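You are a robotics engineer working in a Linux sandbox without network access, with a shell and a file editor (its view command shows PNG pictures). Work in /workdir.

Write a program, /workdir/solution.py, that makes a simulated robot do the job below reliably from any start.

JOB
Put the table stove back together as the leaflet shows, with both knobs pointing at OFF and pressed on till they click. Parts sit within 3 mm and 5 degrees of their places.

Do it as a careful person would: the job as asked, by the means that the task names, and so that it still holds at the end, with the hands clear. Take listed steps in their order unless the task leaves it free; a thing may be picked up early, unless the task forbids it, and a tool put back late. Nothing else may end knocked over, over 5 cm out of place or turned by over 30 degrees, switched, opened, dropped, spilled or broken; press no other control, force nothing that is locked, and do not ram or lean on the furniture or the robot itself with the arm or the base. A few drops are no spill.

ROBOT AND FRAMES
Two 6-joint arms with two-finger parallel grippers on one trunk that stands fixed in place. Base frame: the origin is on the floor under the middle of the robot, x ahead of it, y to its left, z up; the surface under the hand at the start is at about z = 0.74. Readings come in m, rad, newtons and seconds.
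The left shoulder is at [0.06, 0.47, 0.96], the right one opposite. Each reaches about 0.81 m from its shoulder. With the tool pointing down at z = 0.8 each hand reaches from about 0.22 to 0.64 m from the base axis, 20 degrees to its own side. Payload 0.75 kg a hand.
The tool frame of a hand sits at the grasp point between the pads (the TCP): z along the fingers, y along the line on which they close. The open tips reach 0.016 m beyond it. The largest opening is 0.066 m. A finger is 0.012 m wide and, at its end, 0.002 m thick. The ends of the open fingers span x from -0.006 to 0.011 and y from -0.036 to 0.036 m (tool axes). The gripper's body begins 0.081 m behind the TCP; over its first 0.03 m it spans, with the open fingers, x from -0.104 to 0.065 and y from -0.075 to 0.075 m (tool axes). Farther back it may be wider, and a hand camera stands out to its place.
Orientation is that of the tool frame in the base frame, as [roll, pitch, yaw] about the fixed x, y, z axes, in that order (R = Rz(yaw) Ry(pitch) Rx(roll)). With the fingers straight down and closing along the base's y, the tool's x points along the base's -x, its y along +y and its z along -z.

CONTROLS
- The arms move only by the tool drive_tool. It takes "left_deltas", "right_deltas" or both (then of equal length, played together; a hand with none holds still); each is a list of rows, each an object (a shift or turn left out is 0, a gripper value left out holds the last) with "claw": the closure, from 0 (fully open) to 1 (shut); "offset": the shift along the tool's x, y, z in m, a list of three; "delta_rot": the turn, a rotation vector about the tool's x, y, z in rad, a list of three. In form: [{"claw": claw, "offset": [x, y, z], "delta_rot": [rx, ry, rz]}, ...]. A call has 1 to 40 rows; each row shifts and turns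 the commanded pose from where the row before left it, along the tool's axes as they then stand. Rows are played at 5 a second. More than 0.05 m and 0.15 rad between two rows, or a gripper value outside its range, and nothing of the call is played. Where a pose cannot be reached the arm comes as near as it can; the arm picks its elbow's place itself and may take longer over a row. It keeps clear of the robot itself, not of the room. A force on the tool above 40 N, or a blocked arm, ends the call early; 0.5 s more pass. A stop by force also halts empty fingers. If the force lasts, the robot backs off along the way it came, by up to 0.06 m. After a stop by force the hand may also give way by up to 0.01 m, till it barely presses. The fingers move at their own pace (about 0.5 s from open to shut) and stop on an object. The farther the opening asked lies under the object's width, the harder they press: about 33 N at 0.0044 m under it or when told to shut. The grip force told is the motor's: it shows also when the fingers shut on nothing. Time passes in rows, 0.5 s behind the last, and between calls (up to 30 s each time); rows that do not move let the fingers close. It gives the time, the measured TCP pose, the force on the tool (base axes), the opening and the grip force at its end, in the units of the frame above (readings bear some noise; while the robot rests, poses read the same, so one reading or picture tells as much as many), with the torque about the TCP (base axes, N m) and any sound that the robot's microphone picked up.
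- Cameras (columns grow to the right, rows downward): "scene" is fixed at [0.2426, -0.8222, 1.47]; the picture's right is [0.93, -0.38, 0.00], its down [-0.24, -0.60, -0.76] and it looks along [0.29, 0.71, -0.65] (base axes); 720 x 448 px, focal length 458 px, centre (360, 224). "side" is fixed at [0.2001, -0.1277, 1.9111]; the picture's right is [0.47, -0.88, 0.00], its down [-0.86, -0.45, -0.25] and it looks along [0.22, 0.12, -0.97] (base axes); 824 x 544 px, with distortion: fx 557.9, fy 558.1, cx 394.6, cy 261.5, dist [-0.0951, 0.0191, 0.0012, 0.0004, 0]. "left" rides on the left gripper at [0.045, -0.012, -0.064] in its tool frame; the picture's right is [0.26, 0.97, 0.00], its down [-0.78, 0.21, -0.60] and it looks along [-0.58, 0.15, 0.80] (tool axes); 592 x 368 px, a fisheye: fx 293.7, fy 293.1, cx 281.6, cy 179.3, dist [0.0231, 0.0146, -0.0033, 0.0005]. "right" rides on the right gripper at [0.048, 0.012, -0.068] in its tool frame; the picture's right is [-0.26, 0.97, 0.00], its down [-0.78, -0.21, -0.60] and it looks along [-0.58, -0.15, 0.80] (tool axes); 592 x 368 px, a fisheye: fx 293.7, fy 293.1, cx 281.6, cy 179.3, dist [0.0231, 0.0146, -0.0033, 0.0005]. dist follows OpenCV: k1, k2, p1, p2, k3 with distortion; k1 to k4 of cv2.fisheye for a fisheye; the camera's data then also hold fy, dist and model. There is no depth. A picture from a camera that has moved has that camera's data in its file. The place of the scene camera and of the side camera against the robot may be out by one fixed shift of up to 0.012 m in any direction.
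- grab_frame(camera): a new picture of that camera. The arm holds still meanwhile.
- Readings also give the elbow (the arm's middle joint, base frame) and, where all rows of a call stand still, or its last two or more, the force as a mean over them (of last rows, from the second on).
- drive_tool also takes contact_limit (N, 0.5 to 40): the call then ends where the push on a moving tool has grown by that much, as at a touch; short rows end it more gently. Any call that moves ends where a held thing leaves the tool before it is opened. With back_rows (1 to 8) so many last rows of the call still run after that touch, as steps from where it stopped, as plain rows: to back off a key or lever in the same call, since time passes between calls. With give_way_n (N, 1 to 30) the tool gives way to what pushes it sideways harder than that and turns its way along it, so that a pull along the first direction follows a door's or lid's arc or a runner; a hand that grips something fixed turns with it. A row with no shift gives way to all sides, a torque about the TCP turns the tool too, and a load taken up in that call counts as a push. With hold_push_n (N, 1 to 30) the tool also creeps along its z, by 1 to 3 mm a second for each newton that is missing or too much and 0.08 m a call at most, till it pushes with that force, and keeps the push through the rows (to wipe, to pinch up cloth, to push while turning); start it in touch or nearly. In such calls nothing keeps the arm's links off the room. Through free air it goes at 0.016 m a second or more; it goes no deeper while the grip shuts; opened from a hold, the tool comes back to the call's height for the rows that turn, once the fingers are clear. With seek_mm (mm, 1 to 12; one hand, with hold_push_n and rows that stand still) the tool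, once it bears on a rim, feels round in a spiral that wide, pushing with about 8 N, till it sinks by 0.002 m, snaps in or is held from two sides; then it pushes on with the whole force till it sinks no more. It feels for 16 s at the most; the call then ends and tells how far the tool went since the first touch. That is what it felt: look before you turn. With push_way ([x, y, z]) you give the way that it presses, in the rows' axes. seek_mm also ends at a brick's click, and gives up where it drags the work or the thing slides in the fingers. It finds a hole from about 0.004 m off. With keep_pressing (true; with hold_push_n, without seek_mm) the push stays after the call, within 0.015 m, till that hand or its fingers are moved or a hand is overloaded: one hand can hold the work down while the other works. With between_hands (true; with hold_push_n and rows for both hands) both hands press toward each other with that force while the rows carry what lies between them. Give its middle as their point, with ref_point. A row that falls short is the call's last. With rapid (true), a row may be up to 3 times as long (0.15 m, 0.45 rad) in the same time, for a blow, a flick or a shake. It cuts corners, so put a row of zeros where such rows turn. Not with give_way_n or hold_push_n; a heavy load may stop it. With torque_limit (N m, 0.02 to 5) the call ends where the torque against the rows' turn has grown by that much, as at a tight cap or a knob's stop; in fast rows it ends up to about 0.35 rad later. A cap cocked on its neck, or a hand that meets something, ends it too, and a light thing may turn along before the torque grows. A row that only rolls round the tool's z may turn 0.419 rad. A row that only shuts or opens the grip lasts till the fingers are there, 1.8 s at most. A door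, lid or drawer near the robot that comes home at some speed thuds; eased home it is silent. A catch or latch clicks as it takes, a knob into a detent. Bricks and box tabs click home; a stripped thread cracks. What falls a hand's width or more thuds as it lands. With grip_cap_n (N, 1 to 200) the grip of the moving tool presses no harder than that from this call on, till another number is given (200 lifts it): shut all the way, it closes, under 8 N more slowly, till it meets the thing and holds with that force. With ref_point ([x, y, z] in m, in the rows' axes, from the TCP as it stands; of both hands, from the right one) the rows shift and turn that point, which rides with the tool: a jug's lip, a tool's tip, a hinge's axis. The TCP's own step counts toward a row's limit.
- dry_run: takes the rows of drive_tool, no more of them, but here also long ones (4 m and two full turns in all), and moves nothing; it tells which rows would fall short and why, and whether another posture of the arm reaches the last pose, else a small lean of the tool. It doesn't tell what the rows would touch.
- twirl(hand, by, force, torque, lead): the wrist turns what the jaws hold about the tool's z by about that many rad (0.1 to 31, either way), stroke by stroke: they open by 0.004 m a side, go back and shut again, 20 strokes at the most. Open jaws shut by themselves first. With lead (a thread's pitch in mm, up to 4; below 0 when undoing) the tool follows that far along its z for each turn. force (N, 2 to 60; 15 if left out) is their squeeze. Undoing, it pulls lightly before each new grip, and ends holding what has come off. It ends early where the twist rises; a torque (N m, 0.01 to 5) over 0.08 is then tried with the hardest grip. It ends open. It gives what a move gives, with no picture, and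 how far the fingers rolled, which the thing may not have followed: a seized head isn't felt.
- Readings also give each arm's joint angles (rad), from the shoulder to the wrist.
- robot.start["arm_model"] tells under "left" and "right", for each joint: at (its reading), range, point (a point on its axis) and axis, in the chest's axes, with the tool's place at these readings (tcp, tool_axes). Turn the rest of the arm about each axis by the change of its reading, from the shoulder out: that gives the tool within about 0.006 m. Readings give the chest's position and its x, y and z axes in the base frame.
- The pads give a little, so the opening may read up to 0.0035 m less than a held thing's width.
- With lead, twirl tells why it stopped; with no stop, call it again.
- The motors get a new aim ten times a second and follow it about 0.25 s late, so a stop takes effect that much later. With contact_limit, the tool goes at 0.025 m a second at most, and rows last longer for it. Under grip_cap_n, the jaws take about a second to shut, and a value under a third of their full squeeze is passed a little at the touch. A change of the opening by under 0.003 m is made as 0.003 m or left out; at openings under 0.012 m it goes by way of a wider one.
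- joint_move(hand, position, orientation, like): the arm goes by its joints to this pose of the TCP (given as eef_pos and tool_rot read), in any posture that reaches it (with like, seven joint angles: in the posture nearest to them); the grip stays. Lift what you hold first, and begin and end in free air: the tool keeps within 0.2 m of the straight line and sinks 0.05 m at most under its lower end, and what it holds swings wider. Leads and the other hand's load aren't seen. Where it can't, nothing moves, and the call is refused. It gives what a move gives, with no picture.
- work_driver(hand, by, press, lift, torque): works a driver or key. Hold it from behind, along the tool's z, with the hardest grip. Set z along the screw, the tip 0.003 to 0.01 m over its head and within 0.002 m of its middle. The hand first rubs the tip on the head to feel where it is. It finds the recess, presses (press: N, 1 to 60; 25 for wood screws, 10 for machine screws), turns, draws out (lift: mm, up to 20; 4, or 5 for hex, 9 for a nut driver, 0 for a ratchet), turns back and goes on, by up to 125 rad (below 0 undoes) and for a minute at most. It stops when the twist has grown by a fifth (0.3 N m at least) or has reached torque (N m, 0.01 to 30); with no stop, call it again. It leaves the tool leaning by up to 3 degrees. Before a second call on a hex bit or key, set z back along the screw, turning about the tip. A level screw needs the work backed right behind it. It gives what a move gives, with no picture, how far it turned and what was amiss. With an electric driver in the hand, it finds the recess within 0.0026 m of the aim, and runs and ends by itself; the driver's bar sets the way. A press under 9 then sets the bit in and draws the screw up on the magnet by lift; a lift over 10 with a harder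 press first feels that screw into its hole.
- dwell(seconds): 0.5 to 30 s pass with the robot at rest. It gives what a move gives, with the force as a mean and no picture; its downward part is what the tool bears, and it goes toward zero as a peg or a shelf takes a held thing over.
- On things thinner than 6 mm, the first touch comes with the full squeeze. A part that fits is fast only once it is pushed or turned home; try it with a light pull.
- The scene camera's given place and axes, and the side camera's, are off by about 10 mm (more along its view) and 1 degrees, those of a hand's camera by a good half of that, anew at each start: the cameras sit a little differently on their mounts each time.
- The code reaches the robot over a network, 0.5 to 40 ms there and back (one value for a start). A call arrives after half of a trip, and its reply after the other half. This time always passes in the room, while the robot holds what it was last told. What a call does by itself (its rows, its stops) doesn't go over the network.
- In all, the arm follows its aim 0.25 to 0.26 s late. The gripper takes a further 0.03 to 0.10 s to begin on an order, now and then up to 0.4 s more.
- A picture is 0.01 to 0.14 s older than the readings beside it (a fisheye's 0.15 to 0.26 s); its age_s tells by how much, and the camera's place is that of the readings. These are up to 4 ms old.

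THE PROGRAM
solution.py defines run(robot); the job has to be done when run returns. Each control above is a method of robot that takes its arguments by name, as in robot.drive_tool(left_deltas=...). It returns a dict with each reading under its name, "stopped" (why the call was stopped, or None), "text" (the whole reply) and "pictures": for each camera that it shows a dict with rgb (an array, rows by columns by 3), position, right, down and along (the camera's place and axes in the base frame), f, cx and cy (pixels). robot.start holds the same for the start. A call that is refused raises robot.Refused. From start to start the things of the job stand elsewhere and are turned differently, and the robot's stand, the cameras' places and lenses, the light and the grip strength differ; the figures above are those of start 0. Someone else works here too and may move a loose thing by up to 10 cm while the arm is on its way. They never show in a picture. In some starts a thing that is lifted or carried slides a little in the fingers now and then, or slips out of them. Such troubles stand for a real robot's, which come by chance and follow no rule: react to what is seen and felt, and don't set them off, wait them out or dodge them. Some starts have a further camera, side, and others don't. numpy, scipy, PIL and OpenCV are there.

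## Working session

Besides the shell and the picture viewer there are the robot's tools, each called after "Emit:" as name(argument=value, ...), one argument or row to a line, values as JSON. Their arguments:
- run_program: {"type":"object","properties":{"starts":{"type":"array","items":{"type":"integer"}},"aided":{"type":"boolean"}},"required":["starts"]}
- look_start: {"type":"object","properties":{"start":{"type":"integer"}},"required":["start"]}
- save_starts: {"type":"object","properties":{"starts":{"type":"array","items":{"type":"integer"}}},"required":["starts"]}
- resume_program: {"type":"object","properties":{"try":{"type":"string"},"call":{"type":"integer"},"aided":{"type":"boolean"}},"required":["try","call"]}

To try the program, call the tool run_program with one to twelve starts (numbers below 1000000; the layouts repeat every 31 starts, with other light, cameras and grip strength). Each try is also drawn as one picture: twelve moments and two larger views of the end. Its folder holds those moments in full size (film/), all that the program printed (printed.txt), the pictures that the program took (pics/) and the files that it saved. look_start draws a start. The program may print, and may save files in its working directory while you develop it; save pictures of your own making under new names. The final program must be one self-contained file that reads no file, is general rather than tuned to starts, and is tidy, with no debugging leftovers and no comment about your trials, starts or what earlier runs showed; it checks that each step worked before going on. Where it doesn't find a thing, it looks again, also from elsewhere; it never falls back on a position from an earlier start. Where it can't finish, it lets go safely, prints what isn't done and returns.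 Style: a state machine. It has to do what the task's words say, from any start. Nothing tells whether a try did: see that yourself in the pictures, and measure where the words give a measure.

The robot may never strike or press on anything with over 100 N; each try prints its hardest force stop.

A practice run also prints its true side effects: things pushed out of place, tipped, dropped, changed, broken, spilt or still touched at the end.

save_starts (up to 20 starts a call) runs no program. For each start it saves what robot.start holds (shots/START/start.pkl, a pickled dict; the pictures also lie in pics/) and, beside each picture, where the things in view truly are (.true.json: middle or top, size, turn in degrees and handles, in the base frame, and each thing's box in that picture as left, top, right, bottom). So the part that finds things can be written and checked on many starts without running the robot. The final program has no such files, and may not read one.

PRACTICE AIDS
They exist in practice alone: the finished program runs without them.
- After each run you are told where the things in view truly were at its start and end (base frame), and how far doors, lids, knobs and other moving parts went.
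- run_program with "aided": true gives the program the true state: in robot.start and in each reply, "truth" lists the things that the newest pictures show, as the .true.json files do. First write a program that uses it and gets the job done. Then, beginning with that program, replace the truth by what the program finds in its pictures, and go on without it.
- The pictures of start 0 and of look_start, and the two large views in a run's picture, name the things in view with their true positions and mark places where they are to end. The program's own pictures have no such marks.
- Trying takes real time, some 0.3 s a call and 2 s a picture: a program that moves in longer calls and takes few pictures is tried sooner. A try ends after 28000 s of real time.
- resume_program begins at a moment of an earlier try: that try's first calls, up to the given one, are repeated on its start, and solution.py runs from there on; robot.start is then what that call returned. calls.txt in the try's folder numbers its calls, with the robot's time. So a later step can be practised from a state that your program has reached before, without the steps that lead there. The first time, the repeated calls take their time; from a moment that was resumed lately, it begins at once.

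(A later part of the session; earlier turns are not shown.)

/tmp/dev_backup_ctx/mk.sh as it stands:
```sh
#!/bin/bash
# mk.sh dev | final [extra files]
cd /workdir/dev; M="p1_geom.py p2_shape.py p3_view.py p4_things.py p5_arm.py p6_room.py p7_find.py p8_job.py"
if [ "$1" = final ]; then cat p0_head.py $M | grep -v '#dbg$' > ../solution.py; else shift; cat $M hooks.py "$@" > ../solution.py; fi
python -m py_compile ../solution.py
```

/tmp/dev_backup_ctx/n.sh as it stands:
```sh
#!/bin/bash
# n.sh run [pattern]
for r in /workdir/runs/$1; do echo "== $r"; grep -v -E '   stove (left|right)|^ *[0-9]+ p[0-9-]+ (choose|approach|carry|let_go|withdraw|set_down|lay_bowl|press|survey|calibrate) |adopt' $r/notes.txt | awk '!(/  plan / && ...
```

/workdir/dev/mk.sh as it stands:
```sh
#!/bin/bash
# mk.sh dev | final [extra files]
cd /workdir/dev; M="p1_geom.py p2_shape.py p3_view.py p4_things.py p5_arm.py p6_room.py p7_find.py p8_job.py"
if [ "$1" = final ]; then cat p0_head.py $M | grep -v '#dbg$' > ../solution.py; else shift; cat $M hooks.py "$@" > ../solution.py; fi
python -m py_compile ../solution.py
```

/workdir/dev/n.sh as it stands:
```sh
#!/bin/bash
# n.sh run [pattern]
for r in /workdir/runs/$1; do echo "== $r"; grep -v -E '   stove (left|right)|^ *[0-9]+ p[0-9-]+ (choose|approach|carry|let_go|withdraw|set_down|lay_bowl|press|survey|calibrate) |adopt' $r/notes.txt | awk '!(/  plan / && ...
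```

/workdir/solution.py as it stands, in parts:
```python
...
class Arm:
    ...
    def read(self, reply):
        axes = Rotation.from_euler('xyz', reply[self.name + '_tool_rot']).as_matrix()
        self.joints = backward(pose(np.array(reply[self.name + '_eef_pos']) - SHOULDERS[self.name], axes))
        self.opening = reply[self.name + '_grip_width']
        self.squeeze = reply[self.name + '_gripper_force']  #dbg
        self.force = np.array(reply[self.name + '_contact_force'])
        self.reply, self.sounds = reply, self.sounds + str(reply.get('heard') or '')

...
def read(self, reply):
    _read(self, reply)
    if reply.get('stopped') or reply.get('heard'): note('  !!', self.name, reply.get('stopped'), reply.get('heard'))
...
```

Emit:
run_program(
  starts=[8,5,17,26],
  aided=true,
)

```text
start 8: the program ran to its end; ended at 928 s after 555 calls; force stops 0; side effects: none; picture: runs/044_start8/film.png
truly, at the start (base frame, m): table stove middle [0.56, 0.0, 0.782], turned -90.0 degrees; drip bowl middle [0.372, 0.465, 0.757], turned -108.0 degrees; pan support middle [0.601, 0.399, 0.767], turned -46.0 degrees; small burner middle [0.333, 0.178, 0.768], turned -11.0 degrees; small burner cap middle [0.373, 0.098, 0.755], turned -73.0 degrees; drip bowl middle [0.362, -0.377, 0.757], turned -105.0 degrees; pan support middle [0.598, -0.365, 0.767], turned -45.0 degrees; large burner middle [0.378, -0.24, 0.765], turned 4.0 degrees; large burner cap middle [0.365, -0.09, 0.755], turned -90.0 degrees; stove knob middle [0.365, 0.031, 0.762], turned -125.0 degrees; stove knob middle [0.365, -0.031, 0.762], turned -55.0 degrees; narrow white board middle [0.365, 0.0, 0.744], turned -90.0 degrees; long grey board middle [0.51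, -0.365, 0.744], turned -90.0 degrees; long white board middle [0.513, 0.401, 0.744], turned -91.0 degrees
truly, at the end (base frame, m): table stove middle [0.56, 0.0, 0.782], turned -90.0 degrees; drip bowl middle [0.586, 0.122, 0.8], turned 166.0 degrees; pan support middle [0.601, 0.399, 0.767], turned -46.0 degrees; small burner middle [0.586, 0.122, 0.805], turned 48.0 degrees; small burner cap middle [0.586, 0.122, 0.826], turned 116.0 degrees; drip bowl middle [0.588, -0.122, 0.8], turned -56.0 degrees; pan support middle [0.598, -0.365, 0.767], turned -45.0 degrees; large burner middle [0.586, -0.122, 0.805], turned 120.0 degrees; large burner cap middle [0.586, -0.122, 0.826], turned -109.0 degrees; stove knob middle [0.36, 0.03, 0.762], turned -124.0 degrees; stove knob middle [0.36, -0.032, 0.762], turned -54.0 degrees; stove leaflet middle [0.811, -0.009, 0.873], turned -90.0 degrees; long grey board middle [0.51, -0.365, 0.744], turned -90.0 degrees; narrow white board middle [0.36, -0.001, 0.744], turned -89.0 degrees; white cake box right front ear middle [0.411, 0.649, 0.741], turned to -0.0 degrees (shut 90.0, open 0.0); long white board middle [0.513, 0.4, 0.744], turned -91.0 degrees
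truly, parts that move: white cake box right side turns from 90 (shut) to 0 (open) degrees: -0 at the start, -0 to -0 on the way, -0 at the end; white cake box right back ear turns from 90 (shut) to 0 (open) degrees: 0 at the start, 0 to 0 on the way, 0 at the end; white cake box right front ear turns from 90 (shut) to 0 (open) degrees: -0 at the start, -0 to -0 on the way, -0 at the end; white cake box inner wall turns from 90 (shut) to 0 (open) degrees: -0 at the start, -0 to -0 on the way, -0 at the end; white cake box wall top turns from 90 (shut) to 0 (open) degrees: -0 at the start, -0 to -0 on the way, -0 at the end
tries [1, 1, 1, 1, 3, 3, 0, 0, 0, 0] cpu 179

start 5: the program ran to its end; ended at 952 s after 565 calls; force stops 0; side effects: none; picture: runs/044_start5/film.png
truly, at the start (base frame, m): table stove middle [0.56, 0.0, 0.782], turned -90.0 degrees; drip bowl middle [0.405, 0.395, 0.757], turned -87.0 degrees; pan support middle [0.637, 0.466, 0.766], turned -17.0 degrees; small burner middle [0.361, 0.196, 0.768], turned 83.0 degrees; small burner cap middle [0.348, 0.127, 0.755], turned -84.0 degrees; drip bowl middle [0.373, -0.428, 0.757], turned 179.0 degrees; pan support middle [0.598, -0.365, 0.767], turned -45.0 degrees; large burner middle [0.345, -0.237, 0.763], turned -11.0 degrees; large burner cap middle [0.365, -0.09, 0.755], turned -90.0 degrees; stove knob middle [0.365, 0.031, 0.762], turned -125.0 degrees; stove knob middle [0.365, -0.031, 0.762], turned -55.0 degrees; narrow white board middle [0.365, 0.0, 0.744], turned -90.0 degrees; long white board middle [0.505, 0.4, 0.744], turned -87.0 degrees
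truly, at the end (base frame, m): table stove middle [0.56, 0.0, 0.782], turned -90.0 degrees; drip bowl middle [0.589, 0.122, 0.8], turned -124.0 degrees; pan support middle [0.637, 0.466, 0.766], turned -17.0 degrees; small burner middle [0.586, 0.123, 0.805], turned 48.0 degrees; small burner cap middle [0.586, 0.123, 0.826], turned -118.0 degrees; drip bowl middle [0.587, -0.12, 0.8], turned 85.0 degrees; pan support middle [0.598, -0.365, 0.767], turned -45.0 degrees; large burner middle [0.586, -0.122, 0.805], turned 75.0 degrees; large burner cap middle [0.586, -0.121, 0.826], turned -97.0 degrees; stove knob middle [0.36, 0.032, 0.762], turned -124.0 degrees; stove knob middle [0.36, -0.03, 0.762], turned -54.0 degrees; long grey board middle [0.51, -0.365, 0.744], turned -90.0 degrees; narrow white board middle [0.361, 0.001, 0.744], turned -89.0 degrees; stove leaflet middle [0.826, 0.024, 0.873], turned -89.0 degrees; long white board middle [0.505, 0.4, 0.744], turned -87.0 degrees; white cake box right front ear middle [0.411, 0.649, 0.741], turned to -0.0 degrees (shut 90.0, open 0.0)
truly, parts that move: white cake box right side turns from 90 (shut) to 0 (open) degrees: -0 at the start, -0 to -0 on the way, -0 at the end; white cake box right front ear turns from 90 (shut) to 0 (open) degrees: -0 at the start, -0 to -0 on the way, -0 at the end; white cake box inner wall turns from 90 (shut) to 0 (open) degrees: -0 at the start, -0 to -0 on the way, -0 at the end; white cake box right back ear turns from 90 (shut) to 0 (open) degrees: 0 at the start, 0 to 0 on the way, 0 at the end
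tries [1, 1, 1, 1, 3, 3, 0, 0, 0, 0] cpu 174

start 17: the program ran to its end; ended at 939 s after 538 calls; force stops 0; side effects: none; picture: runs/044_start17/film.png
truly, at the start (base frame, m): table stove middle [0.556, -0.048, 0.782], turned -91.0 degrees; drip bowl middle [0.389, 0.34, 0.757], turned -74.0 degrees; pan support middle [0.647, 0.364, 0.767], turned -69.0 degrees; small burner middle [0.311, 0.17, 0.764], turned 24.0 degrees; small burner cap middle [0.373, 0.055, 0.755], turned 99.0 degrees; drip bowl middle [0.41, -0.415, 0.757], turned -90.0 degrees; pan support middle [0.598, -0.415, 0.767], turned -45.0 degrees; large burner middle [0.333, -0.22, 0.768], turned -14.0 degrees; large burner cap middle [0.365, -0.14, 0.755], turned -90.0 degrees; stove knob middle [0.365, -0.019, 0.762], turned -125.0 degrees; stove knob middle [0.365, -0.081, 0.762], turned -55.0 degrees; narrow white board middle [0.365, -0.05, 0.744], turned -90.0 degrees; long white board middle [0.532, 0.345, 0.744], turned -86.0 degrees; long grey board middle [0.51, -0.415, 0.744], turned -90.0 degrees
truly, at the end (base frame, m): table stove middle [0.556, -0.048, 0.782], turned -91.0 degrees; drip bowl middle [0.585, 0.072, 0.8], turned 33.0 degrees; pan support middle [0.647, 0.364, 0.767], turned -69.0 degrees; small burner middle [0.584, 0.073, 0.805], turned 131.0 degrees; small burner cap middle [0.584, 0.073, 0.826], turned -76.0 degrees; drip bowl middle [0.579, -0.172, 0.8], turned -117.0 degrees; pan support middle [0.598, -0.415, 0.767], turned -45.0 degrees; large burner middle [0.58, -0.171, 0.805], turned -55.0 degrees; large burner cap middle [0.58, -0.17, 0.826], turned 118.0 degrees; stove knob middle [0.363, -0.019, 0.762], turned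 -125.0 degrees; stove knob middle [0.363, -0.082, 0.762], turned -57.0 degrees; narrow white board middle [0.363, -0.05, 0.744], turned -90.0 degrees; long grey board middle [0.51, -0.415, 0.744], turned -90.0 degrees; stove leaflet middle [0.849, -0.043, 0.873], turned -97.0 degrees; white cake box right front ear middle [0.411, 0.599, 0.741], turned to -0.0 degrees (shut 90.0, open 0.0); white cake box inner wall middle [0.358, 0.71, 0.741], turned to -0.0 degrees (shut 90.0, open 0.0)
truly, parts that move: white cake box right side turns from 90 (shut) to 0 (open) degrees: -0 at the start, -0 to -0 on the way, -0 at the end; white cake box right back ear turns from 90 (shut) to 0 (open) degrees: 0 at the start, 0 to 0 on the way, 0 at the end; white cake box right front ear turns from 90 (shut) to 0 (open) degrees: -0 at the start, -0 to -0 on the way, -0 at the end; white cake box inner wall turns from 90 (shut) to 0 (open) degrees: -0 at the start, -0 to -0 on the way, -0 at the end; white cake box wall top turns from 90 (shut) to 0 (open) degrees: -0 at the start, -0 to -0 on the way, -0 at the end
tries [1, 1, 1, 1, 2, 3, 0, 0, 0, 0] cpu 161

start 26: the program ran to its end; ended at 873 s after 541 calls; force stops 0; side effects: none; picture: runs/044_start26/film.png
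truly, at the start (base frame, m): table stove middle [0.51, 0.0, 0.782], turned -90.0 degrees; drip bowl middle [0.347, 0.43, 0.757], turned -171.0 degrees; pan support middle [0.64, 0.411, 0.767], turned 50.0 degrees; small burner middle [0.308, 0.247, 0.762], turned -168.0 degrees; small burner cap middle [0.316, 0.093, 0.755], turned -93.0 degrees; drip bowl middle [0.36, -0.365, 0.757], turned -90.0 degrees; pan support middle [0.548, -0.365, 0.767], turned -45.0 degrees; large burner middle [0.323, -0.24, 0.76], turned -161.0 degrees; large burner cap middle [0.295, -0.138, 0.755], turned -172.0 degrees; stove knob middle [0.313, 0.034, 0.762], turned -128.0 degrees; stove knob middle [0.31, -0.028, 0.762], turned -58.0 degrees; narrow white board middle [0.311, 0.003, 0.744], turned -93.0 degrees; long grey board middle [0.46, -0.365, 0.744], turned -90.0 degrees; long white board middle [0.481, 0.388, 0.744], turned -84.0 degrees
truly, at the end (base frame, m): table stove middle [0.51, 0.0, 0.782], turned -90.0 degrees; drip bowl middle [0.536, 0.12, 0.8], turned -66.0 degrees; pan support middle [0.64, 0.411, 0.767], turned 50.0 degrees; small burner middle [0.536, 0.122, 0.805], turned 88.0 degrees; small burner cap middle [0.536, 0.122, 0.826], turned 44.0 degrees; drip bowl middle [0.537, -0.12, 0.8], turned -115.0 degrees; pan support middle [0.548, -0.365, 0.767], turned -45.0 degrees; large burner middle [0.536, -0.122, 0.805], turned 169.0 degrees; large burner cap middle [0.536, -0.123, 0.826], turned 114.0 degrees; stove knob middle [0.312, 0.034, 0.762], turned -128.0 degrees; stove knob middle [0.309, -0.028, 0.762], turned -58.0 degrees; long grey board middle [0.46, -0.365, 0.744], turned -90.0 degrees; stove leaflet middle [0.791, 0.03, 0.873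], turned -91.0 degrees; narrow white board middle [0.31, 0.003, 0.744], turned -93.0 degrees; white cake box right front ear middle [0.361, 0.649, 0.741], turned to -0.0 degrees (shut 90.0, open 0.0); long white board middle [0.481, 0.388, 0.744], turned -84.0 degrees
truly, parts that move: white cake box right side turns from 90 (shut) to 0 (open) degrees: -0 at the start, -0 to -0 on the way, -0 at the end; white cake box right front ear turns from 90 (shut) to 0 (open) degrees: -0 at the start, -0 to -0 on the way, -0 at the end; white cake box inner wall turns from 90 (shut) to 0 (open) degrees: -0 at the start, -0 to -0 on the way, -0 at the end; white cake box right back ear turns from 90 (shut) to 0 (open) degrees: 0 at the start, 0 to 0 on the way, 0 at the end; white cake box front wall turns from 90 (shut) to 0 (open) degrees: -0 at the start, -0 to -0 on the way, -0 at the end
tries [1, 1, 1, 1, 2, 3, 0, 0, 0, 0] cpu 155
```

```bash
cd /workdir/dev; ./n.sh '044_*' 'cap|LEANED|TROUBLE|!!|after' | grep -v -E 'burner|bowl' | cut -c1-150 | head -150
```

```text
== /workdir/runs/044_start17
p25 after q0.85/88 [0.8 -2.1 0.2] tilt 0.5 yaw -160.0 TRUE [1.7 -1.9 -0.7] tilt 0 yaw 124 z -17
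p29 after q0.85/80 [-0.4 -2. -0.1] tilt 0.7 yaw -10.0 TRUE [-0. -1.2 -0.7] tilt 0 yaw -26 z -17
p33 after q0.86/65 [1.5 -0.4 -0.5] tilt 0.4 yaw -40.1 TRUE [1.7 0.1 -0.5] tilt 0 yaw -138 z -23
p37 after q0.93/53 [0.7 -0.2 0.5] tilt 0.7 yaw 10.0 TRUE [0.9 -0.2 -0.5] tilt 0 yaw 36 z -23
p38 pre left small cap s0.79 q0.96/69 at [-185.6 98.9 -54.5] tilt 1 moved [0.1 -0.6 -0.5]
p38 take left small cap
p40 check_stove left small cap
p45 after q0.18/13 [-3.2 -5.7 2.7] tilt 60.2 yaw 179.4 TRUE [-14. 2.7 -6.5] tilt 0 yaw 46 z -60
p45 LEANED
p45 check_stove left small cap
p48 find left small cap
p51 pre left small cap s0.67 q0.81/59 at [-158.9 101.3 -54.3] tilt 1 moved [-1. 0.6 -0.]
p51 take left small cap
p54 after q0.92/66 [0.2 -0.5 -0.7] tilt 1.0 yaw -40.0 TRUE [0.7 -0.9 -0.] tilt 0 yaw 15 z 11
p55 pre right large cap s0.69 q0.84/59 at [-189.6 -96.3 -53.6] tilt 1 moved [-0.5 -0.2 1.]
p56 pre right large cap s0.51 q0.65/34 at [-190.2 -95.7 -48.] tilt 180 moved [-0.6 0.5 -0.9]
p56 take right large cap
p59 after q0.08/4 [-7. -8.2 -2.] tilt 73.0 yaw -179.9 TRUE [-18.1 0.4 -20.7] tilt 180 yaw -159 z 0
p59 find right large cap
p62 pre right large cap s0.69 q0.83/59 at [-90.3 -171.1 1.3] tilt 2 moved [0.1 -0.1 -0.4]
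p62 take right large cap
p65 after q0.23/12 [-8.9 -1. -0.6] tilt 115.0 yaw -178.9 TRUE [-9.5 -2.8 -14.9] tilt 180 yaw -45 z -60
p65 LEANED
p65 find right large cap
p68 pre right large cap s0.52 q0.63/44 at [-161. -100.2 -57.9] tilt 0 moved [0.2 -0.1 0.8]
p69 pre right large cap s0.54 q0.69/36 at [-161.9 -99.6 -52.1] tilt 179 moved [-0.9 0.6 -0.7]
p69 take right large cap
p72 after q0.31/16 [9.8 4.2 1.8] tilt 70.9 yaw -177.9 TRUE [-30.1 0.2 -20.7] tilt 0 yaw -119 z 0
p72 find right large cap
p75 pre right large cap s0.79 q0.96/66 at [-102.6 -170.4 6.5] tilt 1 moved [0.2 0.1 0.3]
p75 take right large cap
p78 after q0.87/60 [0.8 0.1 0.3] tilt 0.6 yaw 10.0 TRUE [0.9 0.8 -0.] tilt 0 yaw -151 z 11
== /workdir/runs/044_start26
p25 after q0.84/76 [-0.4 -2. -0.1] tilt 1.0 yaw -170.0 TRUE [0.8 -2.4 -0.7] tilt 0 yaw 24 z -17
p29 after q0.90/84 [1.1 2.4 -0.4] tilt 0.7 yaw -10.0 TRUE [1.8 2.4 -0.7] tilt 0 yaw -25 z -17
p33 after q0.82/46 [1.3 -0.3 -0.3] tilt 0.4 yaw -40.2 TRUE [0.8 -0.4 -0.5] tilt 0 yaw 177 z -23
p37 after q0.88/49 [0.6 0.6 0.6] tilt 0.5 yaw 10.0 TRUE [0.8 0.4 -0.5] tilt 0 yaw -101 z -23
p38 pre left small cap s0.78 q0.94/66 at [-193.5 92.7 -54.2] tilt 2 moved [1.3 -0.2 -1.4]
p38 take left small cap
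p41 after q0.43/31 [3.5 0.2 -0.7] tilt 50.8 yaw 179.3 TRUE [2.2 1.1 -7.9] tilt 28 yaw -144 z -78
p41 LEANED
p41 find left small cap
p44 pre left small cap s0.50 q0.60/44 at [-145.4 94.6 -57.8] tilt 28 moved [0.2 0. -1.8]
p44 take left small cap
p47 after q0.72/49 [0.1 0.2 0.2] tilt 0.4 yaw -89.5 TRUE [0.8 -0.4 -0.] tilt 0 yaw 134 z 11
p48 pre right large cap s0.63 q0.91/64 at [-215.6 -137.7 -53.9] tilt 2 moved [-0.4 0.3 0.6]
p49 pre right large cap s0.39 q0.75/39 at [-215.8 -141.6 -46.1] tilt 177 moved [-0.2 -4. 1.3]
p49 take right large cap
p52 after q0.13/7 [-6.2 -5. -1.5] tilt 72.9 yaw 169.3 TRUE [-16. 6. -20.7] tilt 180 yaw -35 z 0
p52 find right large cap
p55 pre right large cap s0.62 q0.76/50 at [-89.4 -164.9 2.9] tilt 1 moved [-0.5 -0.1 1.2]
p55 take right large cap
p58 after q0.29/14 [-2.9 -7.4 3.1] tilt 130.4 yaw -21.4 TRUE [2. -12. -15.7] tilt 167 yaw -68 z -72
p58 LEANED
p58 find right large cap
p61 pre right large cap s0.49 q0.60/43 at [-155.7 -149.7 -60.9] tilt 13 moved [-0.9 -0.3 1.2]
p62 pre right large cap s0.72 q0.92/48 at [-153.9 -149.2 -55.1] tilt 167 moved [0.2 0.6 -0.5]
p62 take right large cap
p65 after q0.15/6 [-7. -9.4 -3.9] tilt 65.8 yaw 170.1 TRUE [-8. 4. -19.5] tilt 0 yaw -125 z 0
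p65 find right large cap
p68 pre right large cap s0.77 q0.94/65 at [-80.2 -166. 6.4] tilt 1 moved [-0. -0.1 0.4]
p68 take right large cap
p71 after q0.77/53 [1.3 -0.6 -1.] tilt 1.4 yaw 10.0 TRUE [0.8 -0.6 -0.] tilt 0 yaw -156 z 11
== /workdir/runs/044_start5
p25 after q0.81/99 [2.5 0.1 0.2] tilt 0.0 yaw -80.0 TRUE [3.8 -0.4 -0.7] tilt 0 yaw -34 z -17
p29 after q0.82/82 [0.7 1.2 0.8] tilt 0.1 yaw -20.0 TRUE [1.8 2.4 -0.7] tilt 0 yaw 175 z -17
p33 after q0.92/60 [0.8 -0.1 -0.] tilt 0.4 yaw -30.0 TRUE [0.8 -0.4 -0.5] tilt 0 yaw 138 z -23
p37 after q0.82/56 [0.9 0. -0.4] tilt 0.3 yaw 30.0 TRUE [0.8 0.4 -0.5] tilt 0 yaw 165 z -23
p38 pre left small cap s0.79 q0.96/68 at [-213.5 127.5 -53.9] tilt 1 moved [-0.3 0.3 -0.1]
p39 pre left small cap s0.75 q0.96/50 at [-213. 127.3 -47.6] tilt 180 moved [0.5 -0.2 -0.2]
p39 take left small cap
p42 after q0.02/1 [-7.6 -6.4 1.4] tilt 71.7 yaw 80.1 TRUE [-0. 14. -15.] tilt 180 yaw 66 z 0
p42 find left small cap
p45 pre left small cap s0.59 q0.71/52 at [-73.8 184.5 2.] tilt 0 moved [-0.5 0.5 0.7]
p45 take left small cap
p48 after q1.00/52 [1.9 1. -2.1] tilt 118.0 yaw 178.2 TRUE [2.7 0.9 -1.7] tilt 119 yaw -73 z -72
p48 LEANED
p48 find left small cap
p51 pre left small cap s0.59 q0.71/52 at [-142.1 126.1 -47.8] tilt 62 moved [0.2 -2.3 -0.3]
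p51 take left small cap
p54 after q0.02/1 [-7.2 -5.6 1.8] tilt 71.7 yaw 79.8 TRUE [9. 21. -15.] tilt 0 yaw -29 z 0
p54 find left small cap
p57 pre left small cap s0.78 q0.94/68 at [-65. 191.2 6.1] tilt 1 moved [-0.2 0.2 0.4]
p57 take left small cap
p60 after q0.96/69 [0.1 1.3 0.] tilt 1.0 yaw -29.8 TRUE [0.8 0.6 -0.] tilt 0 yaw -28 z 11
p61 pre right large cap s0.70 q0.85/60 at [-197.7 -90.2 -53.8] tilt 1 moved [-1.9 0. -0.1]
p61 take right large cap
p64 after q0.96/65 [-0.5 1.7 6.2] tilt 55.5 yaw 179.4 TRUE [-1.4 2.2 4.9] tilt 55 yaw -132 z -73
p64 LEANED
p64 find right large cap
p67 pre right large cap s0.78 q0.94/68 at [-146.1 -89.1 -37.2] tilt 54 moved [0.4 -0.1 -1.4]
p67 take right large cap
p70 after q0.38/27 [-2.8 11. -1.] tilt 49.4 yaw -60.1 TRUE [-8. 14. -17.] tilt 0 yaw 2 z 0
p70 find right large cap
p73 pre right large cap s0.79 q0.96/67 at [-80.8 -155.9 7.] tilt 0 moved [-0.2 0. 0.8]
p73 take right large cap
p76 after q0.96/67 [0.7 0.7 -0.4] tilt 0.4 yaw 30.3 TRUE [0.8 1.4 -0.] tilt 0 yaw -7 z 11
== /workdir/runs/044_start8
p25 after q0.78/98 [0.1 0.5 0.3] tilt 0.0 yaw -80.0 TRUE [0.8 -0.4 -0.7] tilt 0 yaw -104 z -17
p29 after q0.82/106 [2.2 0.3 0.1] tilt 0.2 yaw -100.0 TRUE [2.8 0.4 -0.7] tilt 0 yaw 34 z -17
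p33 after q0.84/57 [0.1 0.2 -0.3] tilt 0.4 yaw -30.3 TRUE [0.8 -0.4 -0.5] tilt 0 yaw 138 z -23
p37 after q0.87/54 [0.8 -0.4 -0.3] tilt 0.3 yaw 29.9 TRUE [-0.2 0.4 -0.5] tilt 0 yaw -150 z -23
p38 pre left small cap s0.70 q0.85/61 at [-188.2 98.1 -55.1] tilt 1 moved [0.3 -0.7 -1.4]
p38 take left small cap
p41 after q0.82/60 [2. -2.9 1.9] tilt 56.6 yaw 179.6 TRUE [0.1 -2.8 1.6] tilt 56 yaw 163 z -74
p41 LEANED
p41 find left small cap
p44 pre left small cap s0.65 q0.78/57 at [-142.5 95. -46.4] tilt 54 moved [-0.1 -1.4 -1.2]
p44 take left small cap
p47 after q0.23/17 [-1.9 3.6 -0.7] tilt 54.1 yaw -120.2 TRUE [1. 6. -12.1] tilt 0 yaw -154 z 0
p47 find left small cap
p50 pre left small cap s0.79 q0.96/69 at [-71.9 176.5 6.] tilt 1 moved [-0.1 0.5 0.1]
p50 take left small cap
p53 after q0.94/68 [0.2 -0.4 -0.6] tilt 0.9 yaw -30.4 TRUE [0.8 -0.4 -0.] tilt 0 yaw -154 z 11
p54 pre right large cap s0.74 q0.90/63 at [-197.9 -91.4 -53.2] tilt 1 moved [-3. -1.3 0.6]
p55 pre right large cap s0.57 q0.73/38 at [-198.4 -91.3 -47.4] tilt 180 moved [-0.5 0.1 -0.7]
p55 take right large cap
p58 after q0.11/5 [-7.9 -7.5 -2.5] tilt 70.7 yaw 170.2 TRUE [-15. 3. -20.7] tilt 180 yaw -172 z 0
p58 find right large cap
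p61 pre right large cap s0.60 q0.72/52 at [-88. -167.2 2.3] tilt 1 moved [-0.4 0.6 0.3]
p61 take right large cap
p64 after q0.94/49 [1.6 0.8 3.2] tilt 114.5 yaw -179.7 TRUE [2.8 1.1 3.6] tilt 115 yaw 4 z -67
p64 LEANED
p64 find right large cap
p67 pre right large cap s0.52 q0.63/46 at [-142.3 -88.4 -35.8] tilt 66 moved [0.4 1.2 0.2]
p67 take right large cap
p70 after q0.11/5 [-7.9 -7.1 -1.6] tilt 64.7 yaw 169.8 TRUE [-24. 3. -19.5] tilt 0 yaw -18 z 0
p70 find right large cap
p73 pre right large cap s0.78 q0.94/67 at [-97.6 -167.5 6.6] tilt 0 moved [-0.4 -0.2 0.6]
p73 take right large cap
p76 after q0.96/68 [1.1 -0.6 -0.5] tilt 0.5 yaw 30.0 TRUE [0.8 0.4 -0.] tilt 0 yaw -19 z 11
```

```bash
cd /workdir/dev; ./mk.sh final; cd ..; wc solution.py; grep -n -E 'note\(|keep\(|dbg|JOB|truth|open\(|pickle' solution.py; awk 'length>120{print FILENAME": "FNR": "length}' solution.py; python - <<'E'
import re,ast
s=open('/workdir/solution.py').read()
print('triple blanks',len(re.findall(r'\n\n\n\n',s)))
t=ast.parse(s)
names=[n.name for n in ast.walk(t) if isinstance(n,(ast.FunctionDef,ast.ClassDef))]+[x.id for n in t.body if isinstance(n,ast.Assign) for tg in n.targets for x in ast.walk(tg) if isinstance(x,ast.Name)]
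print('unused',[n for n in names if len(re.findall(r'\b'+n+r'\b',s))<2])
E
python -m pyflakes solution.py 2>&1 | head
```

```text
 1838 11726 94549 solution.py
409:    shift and turn tell how far the truth may be from the prior, along and about the room's axes."""
triple blanks 0
unused ['__str__']
python3.13: No module named pyflakes
```

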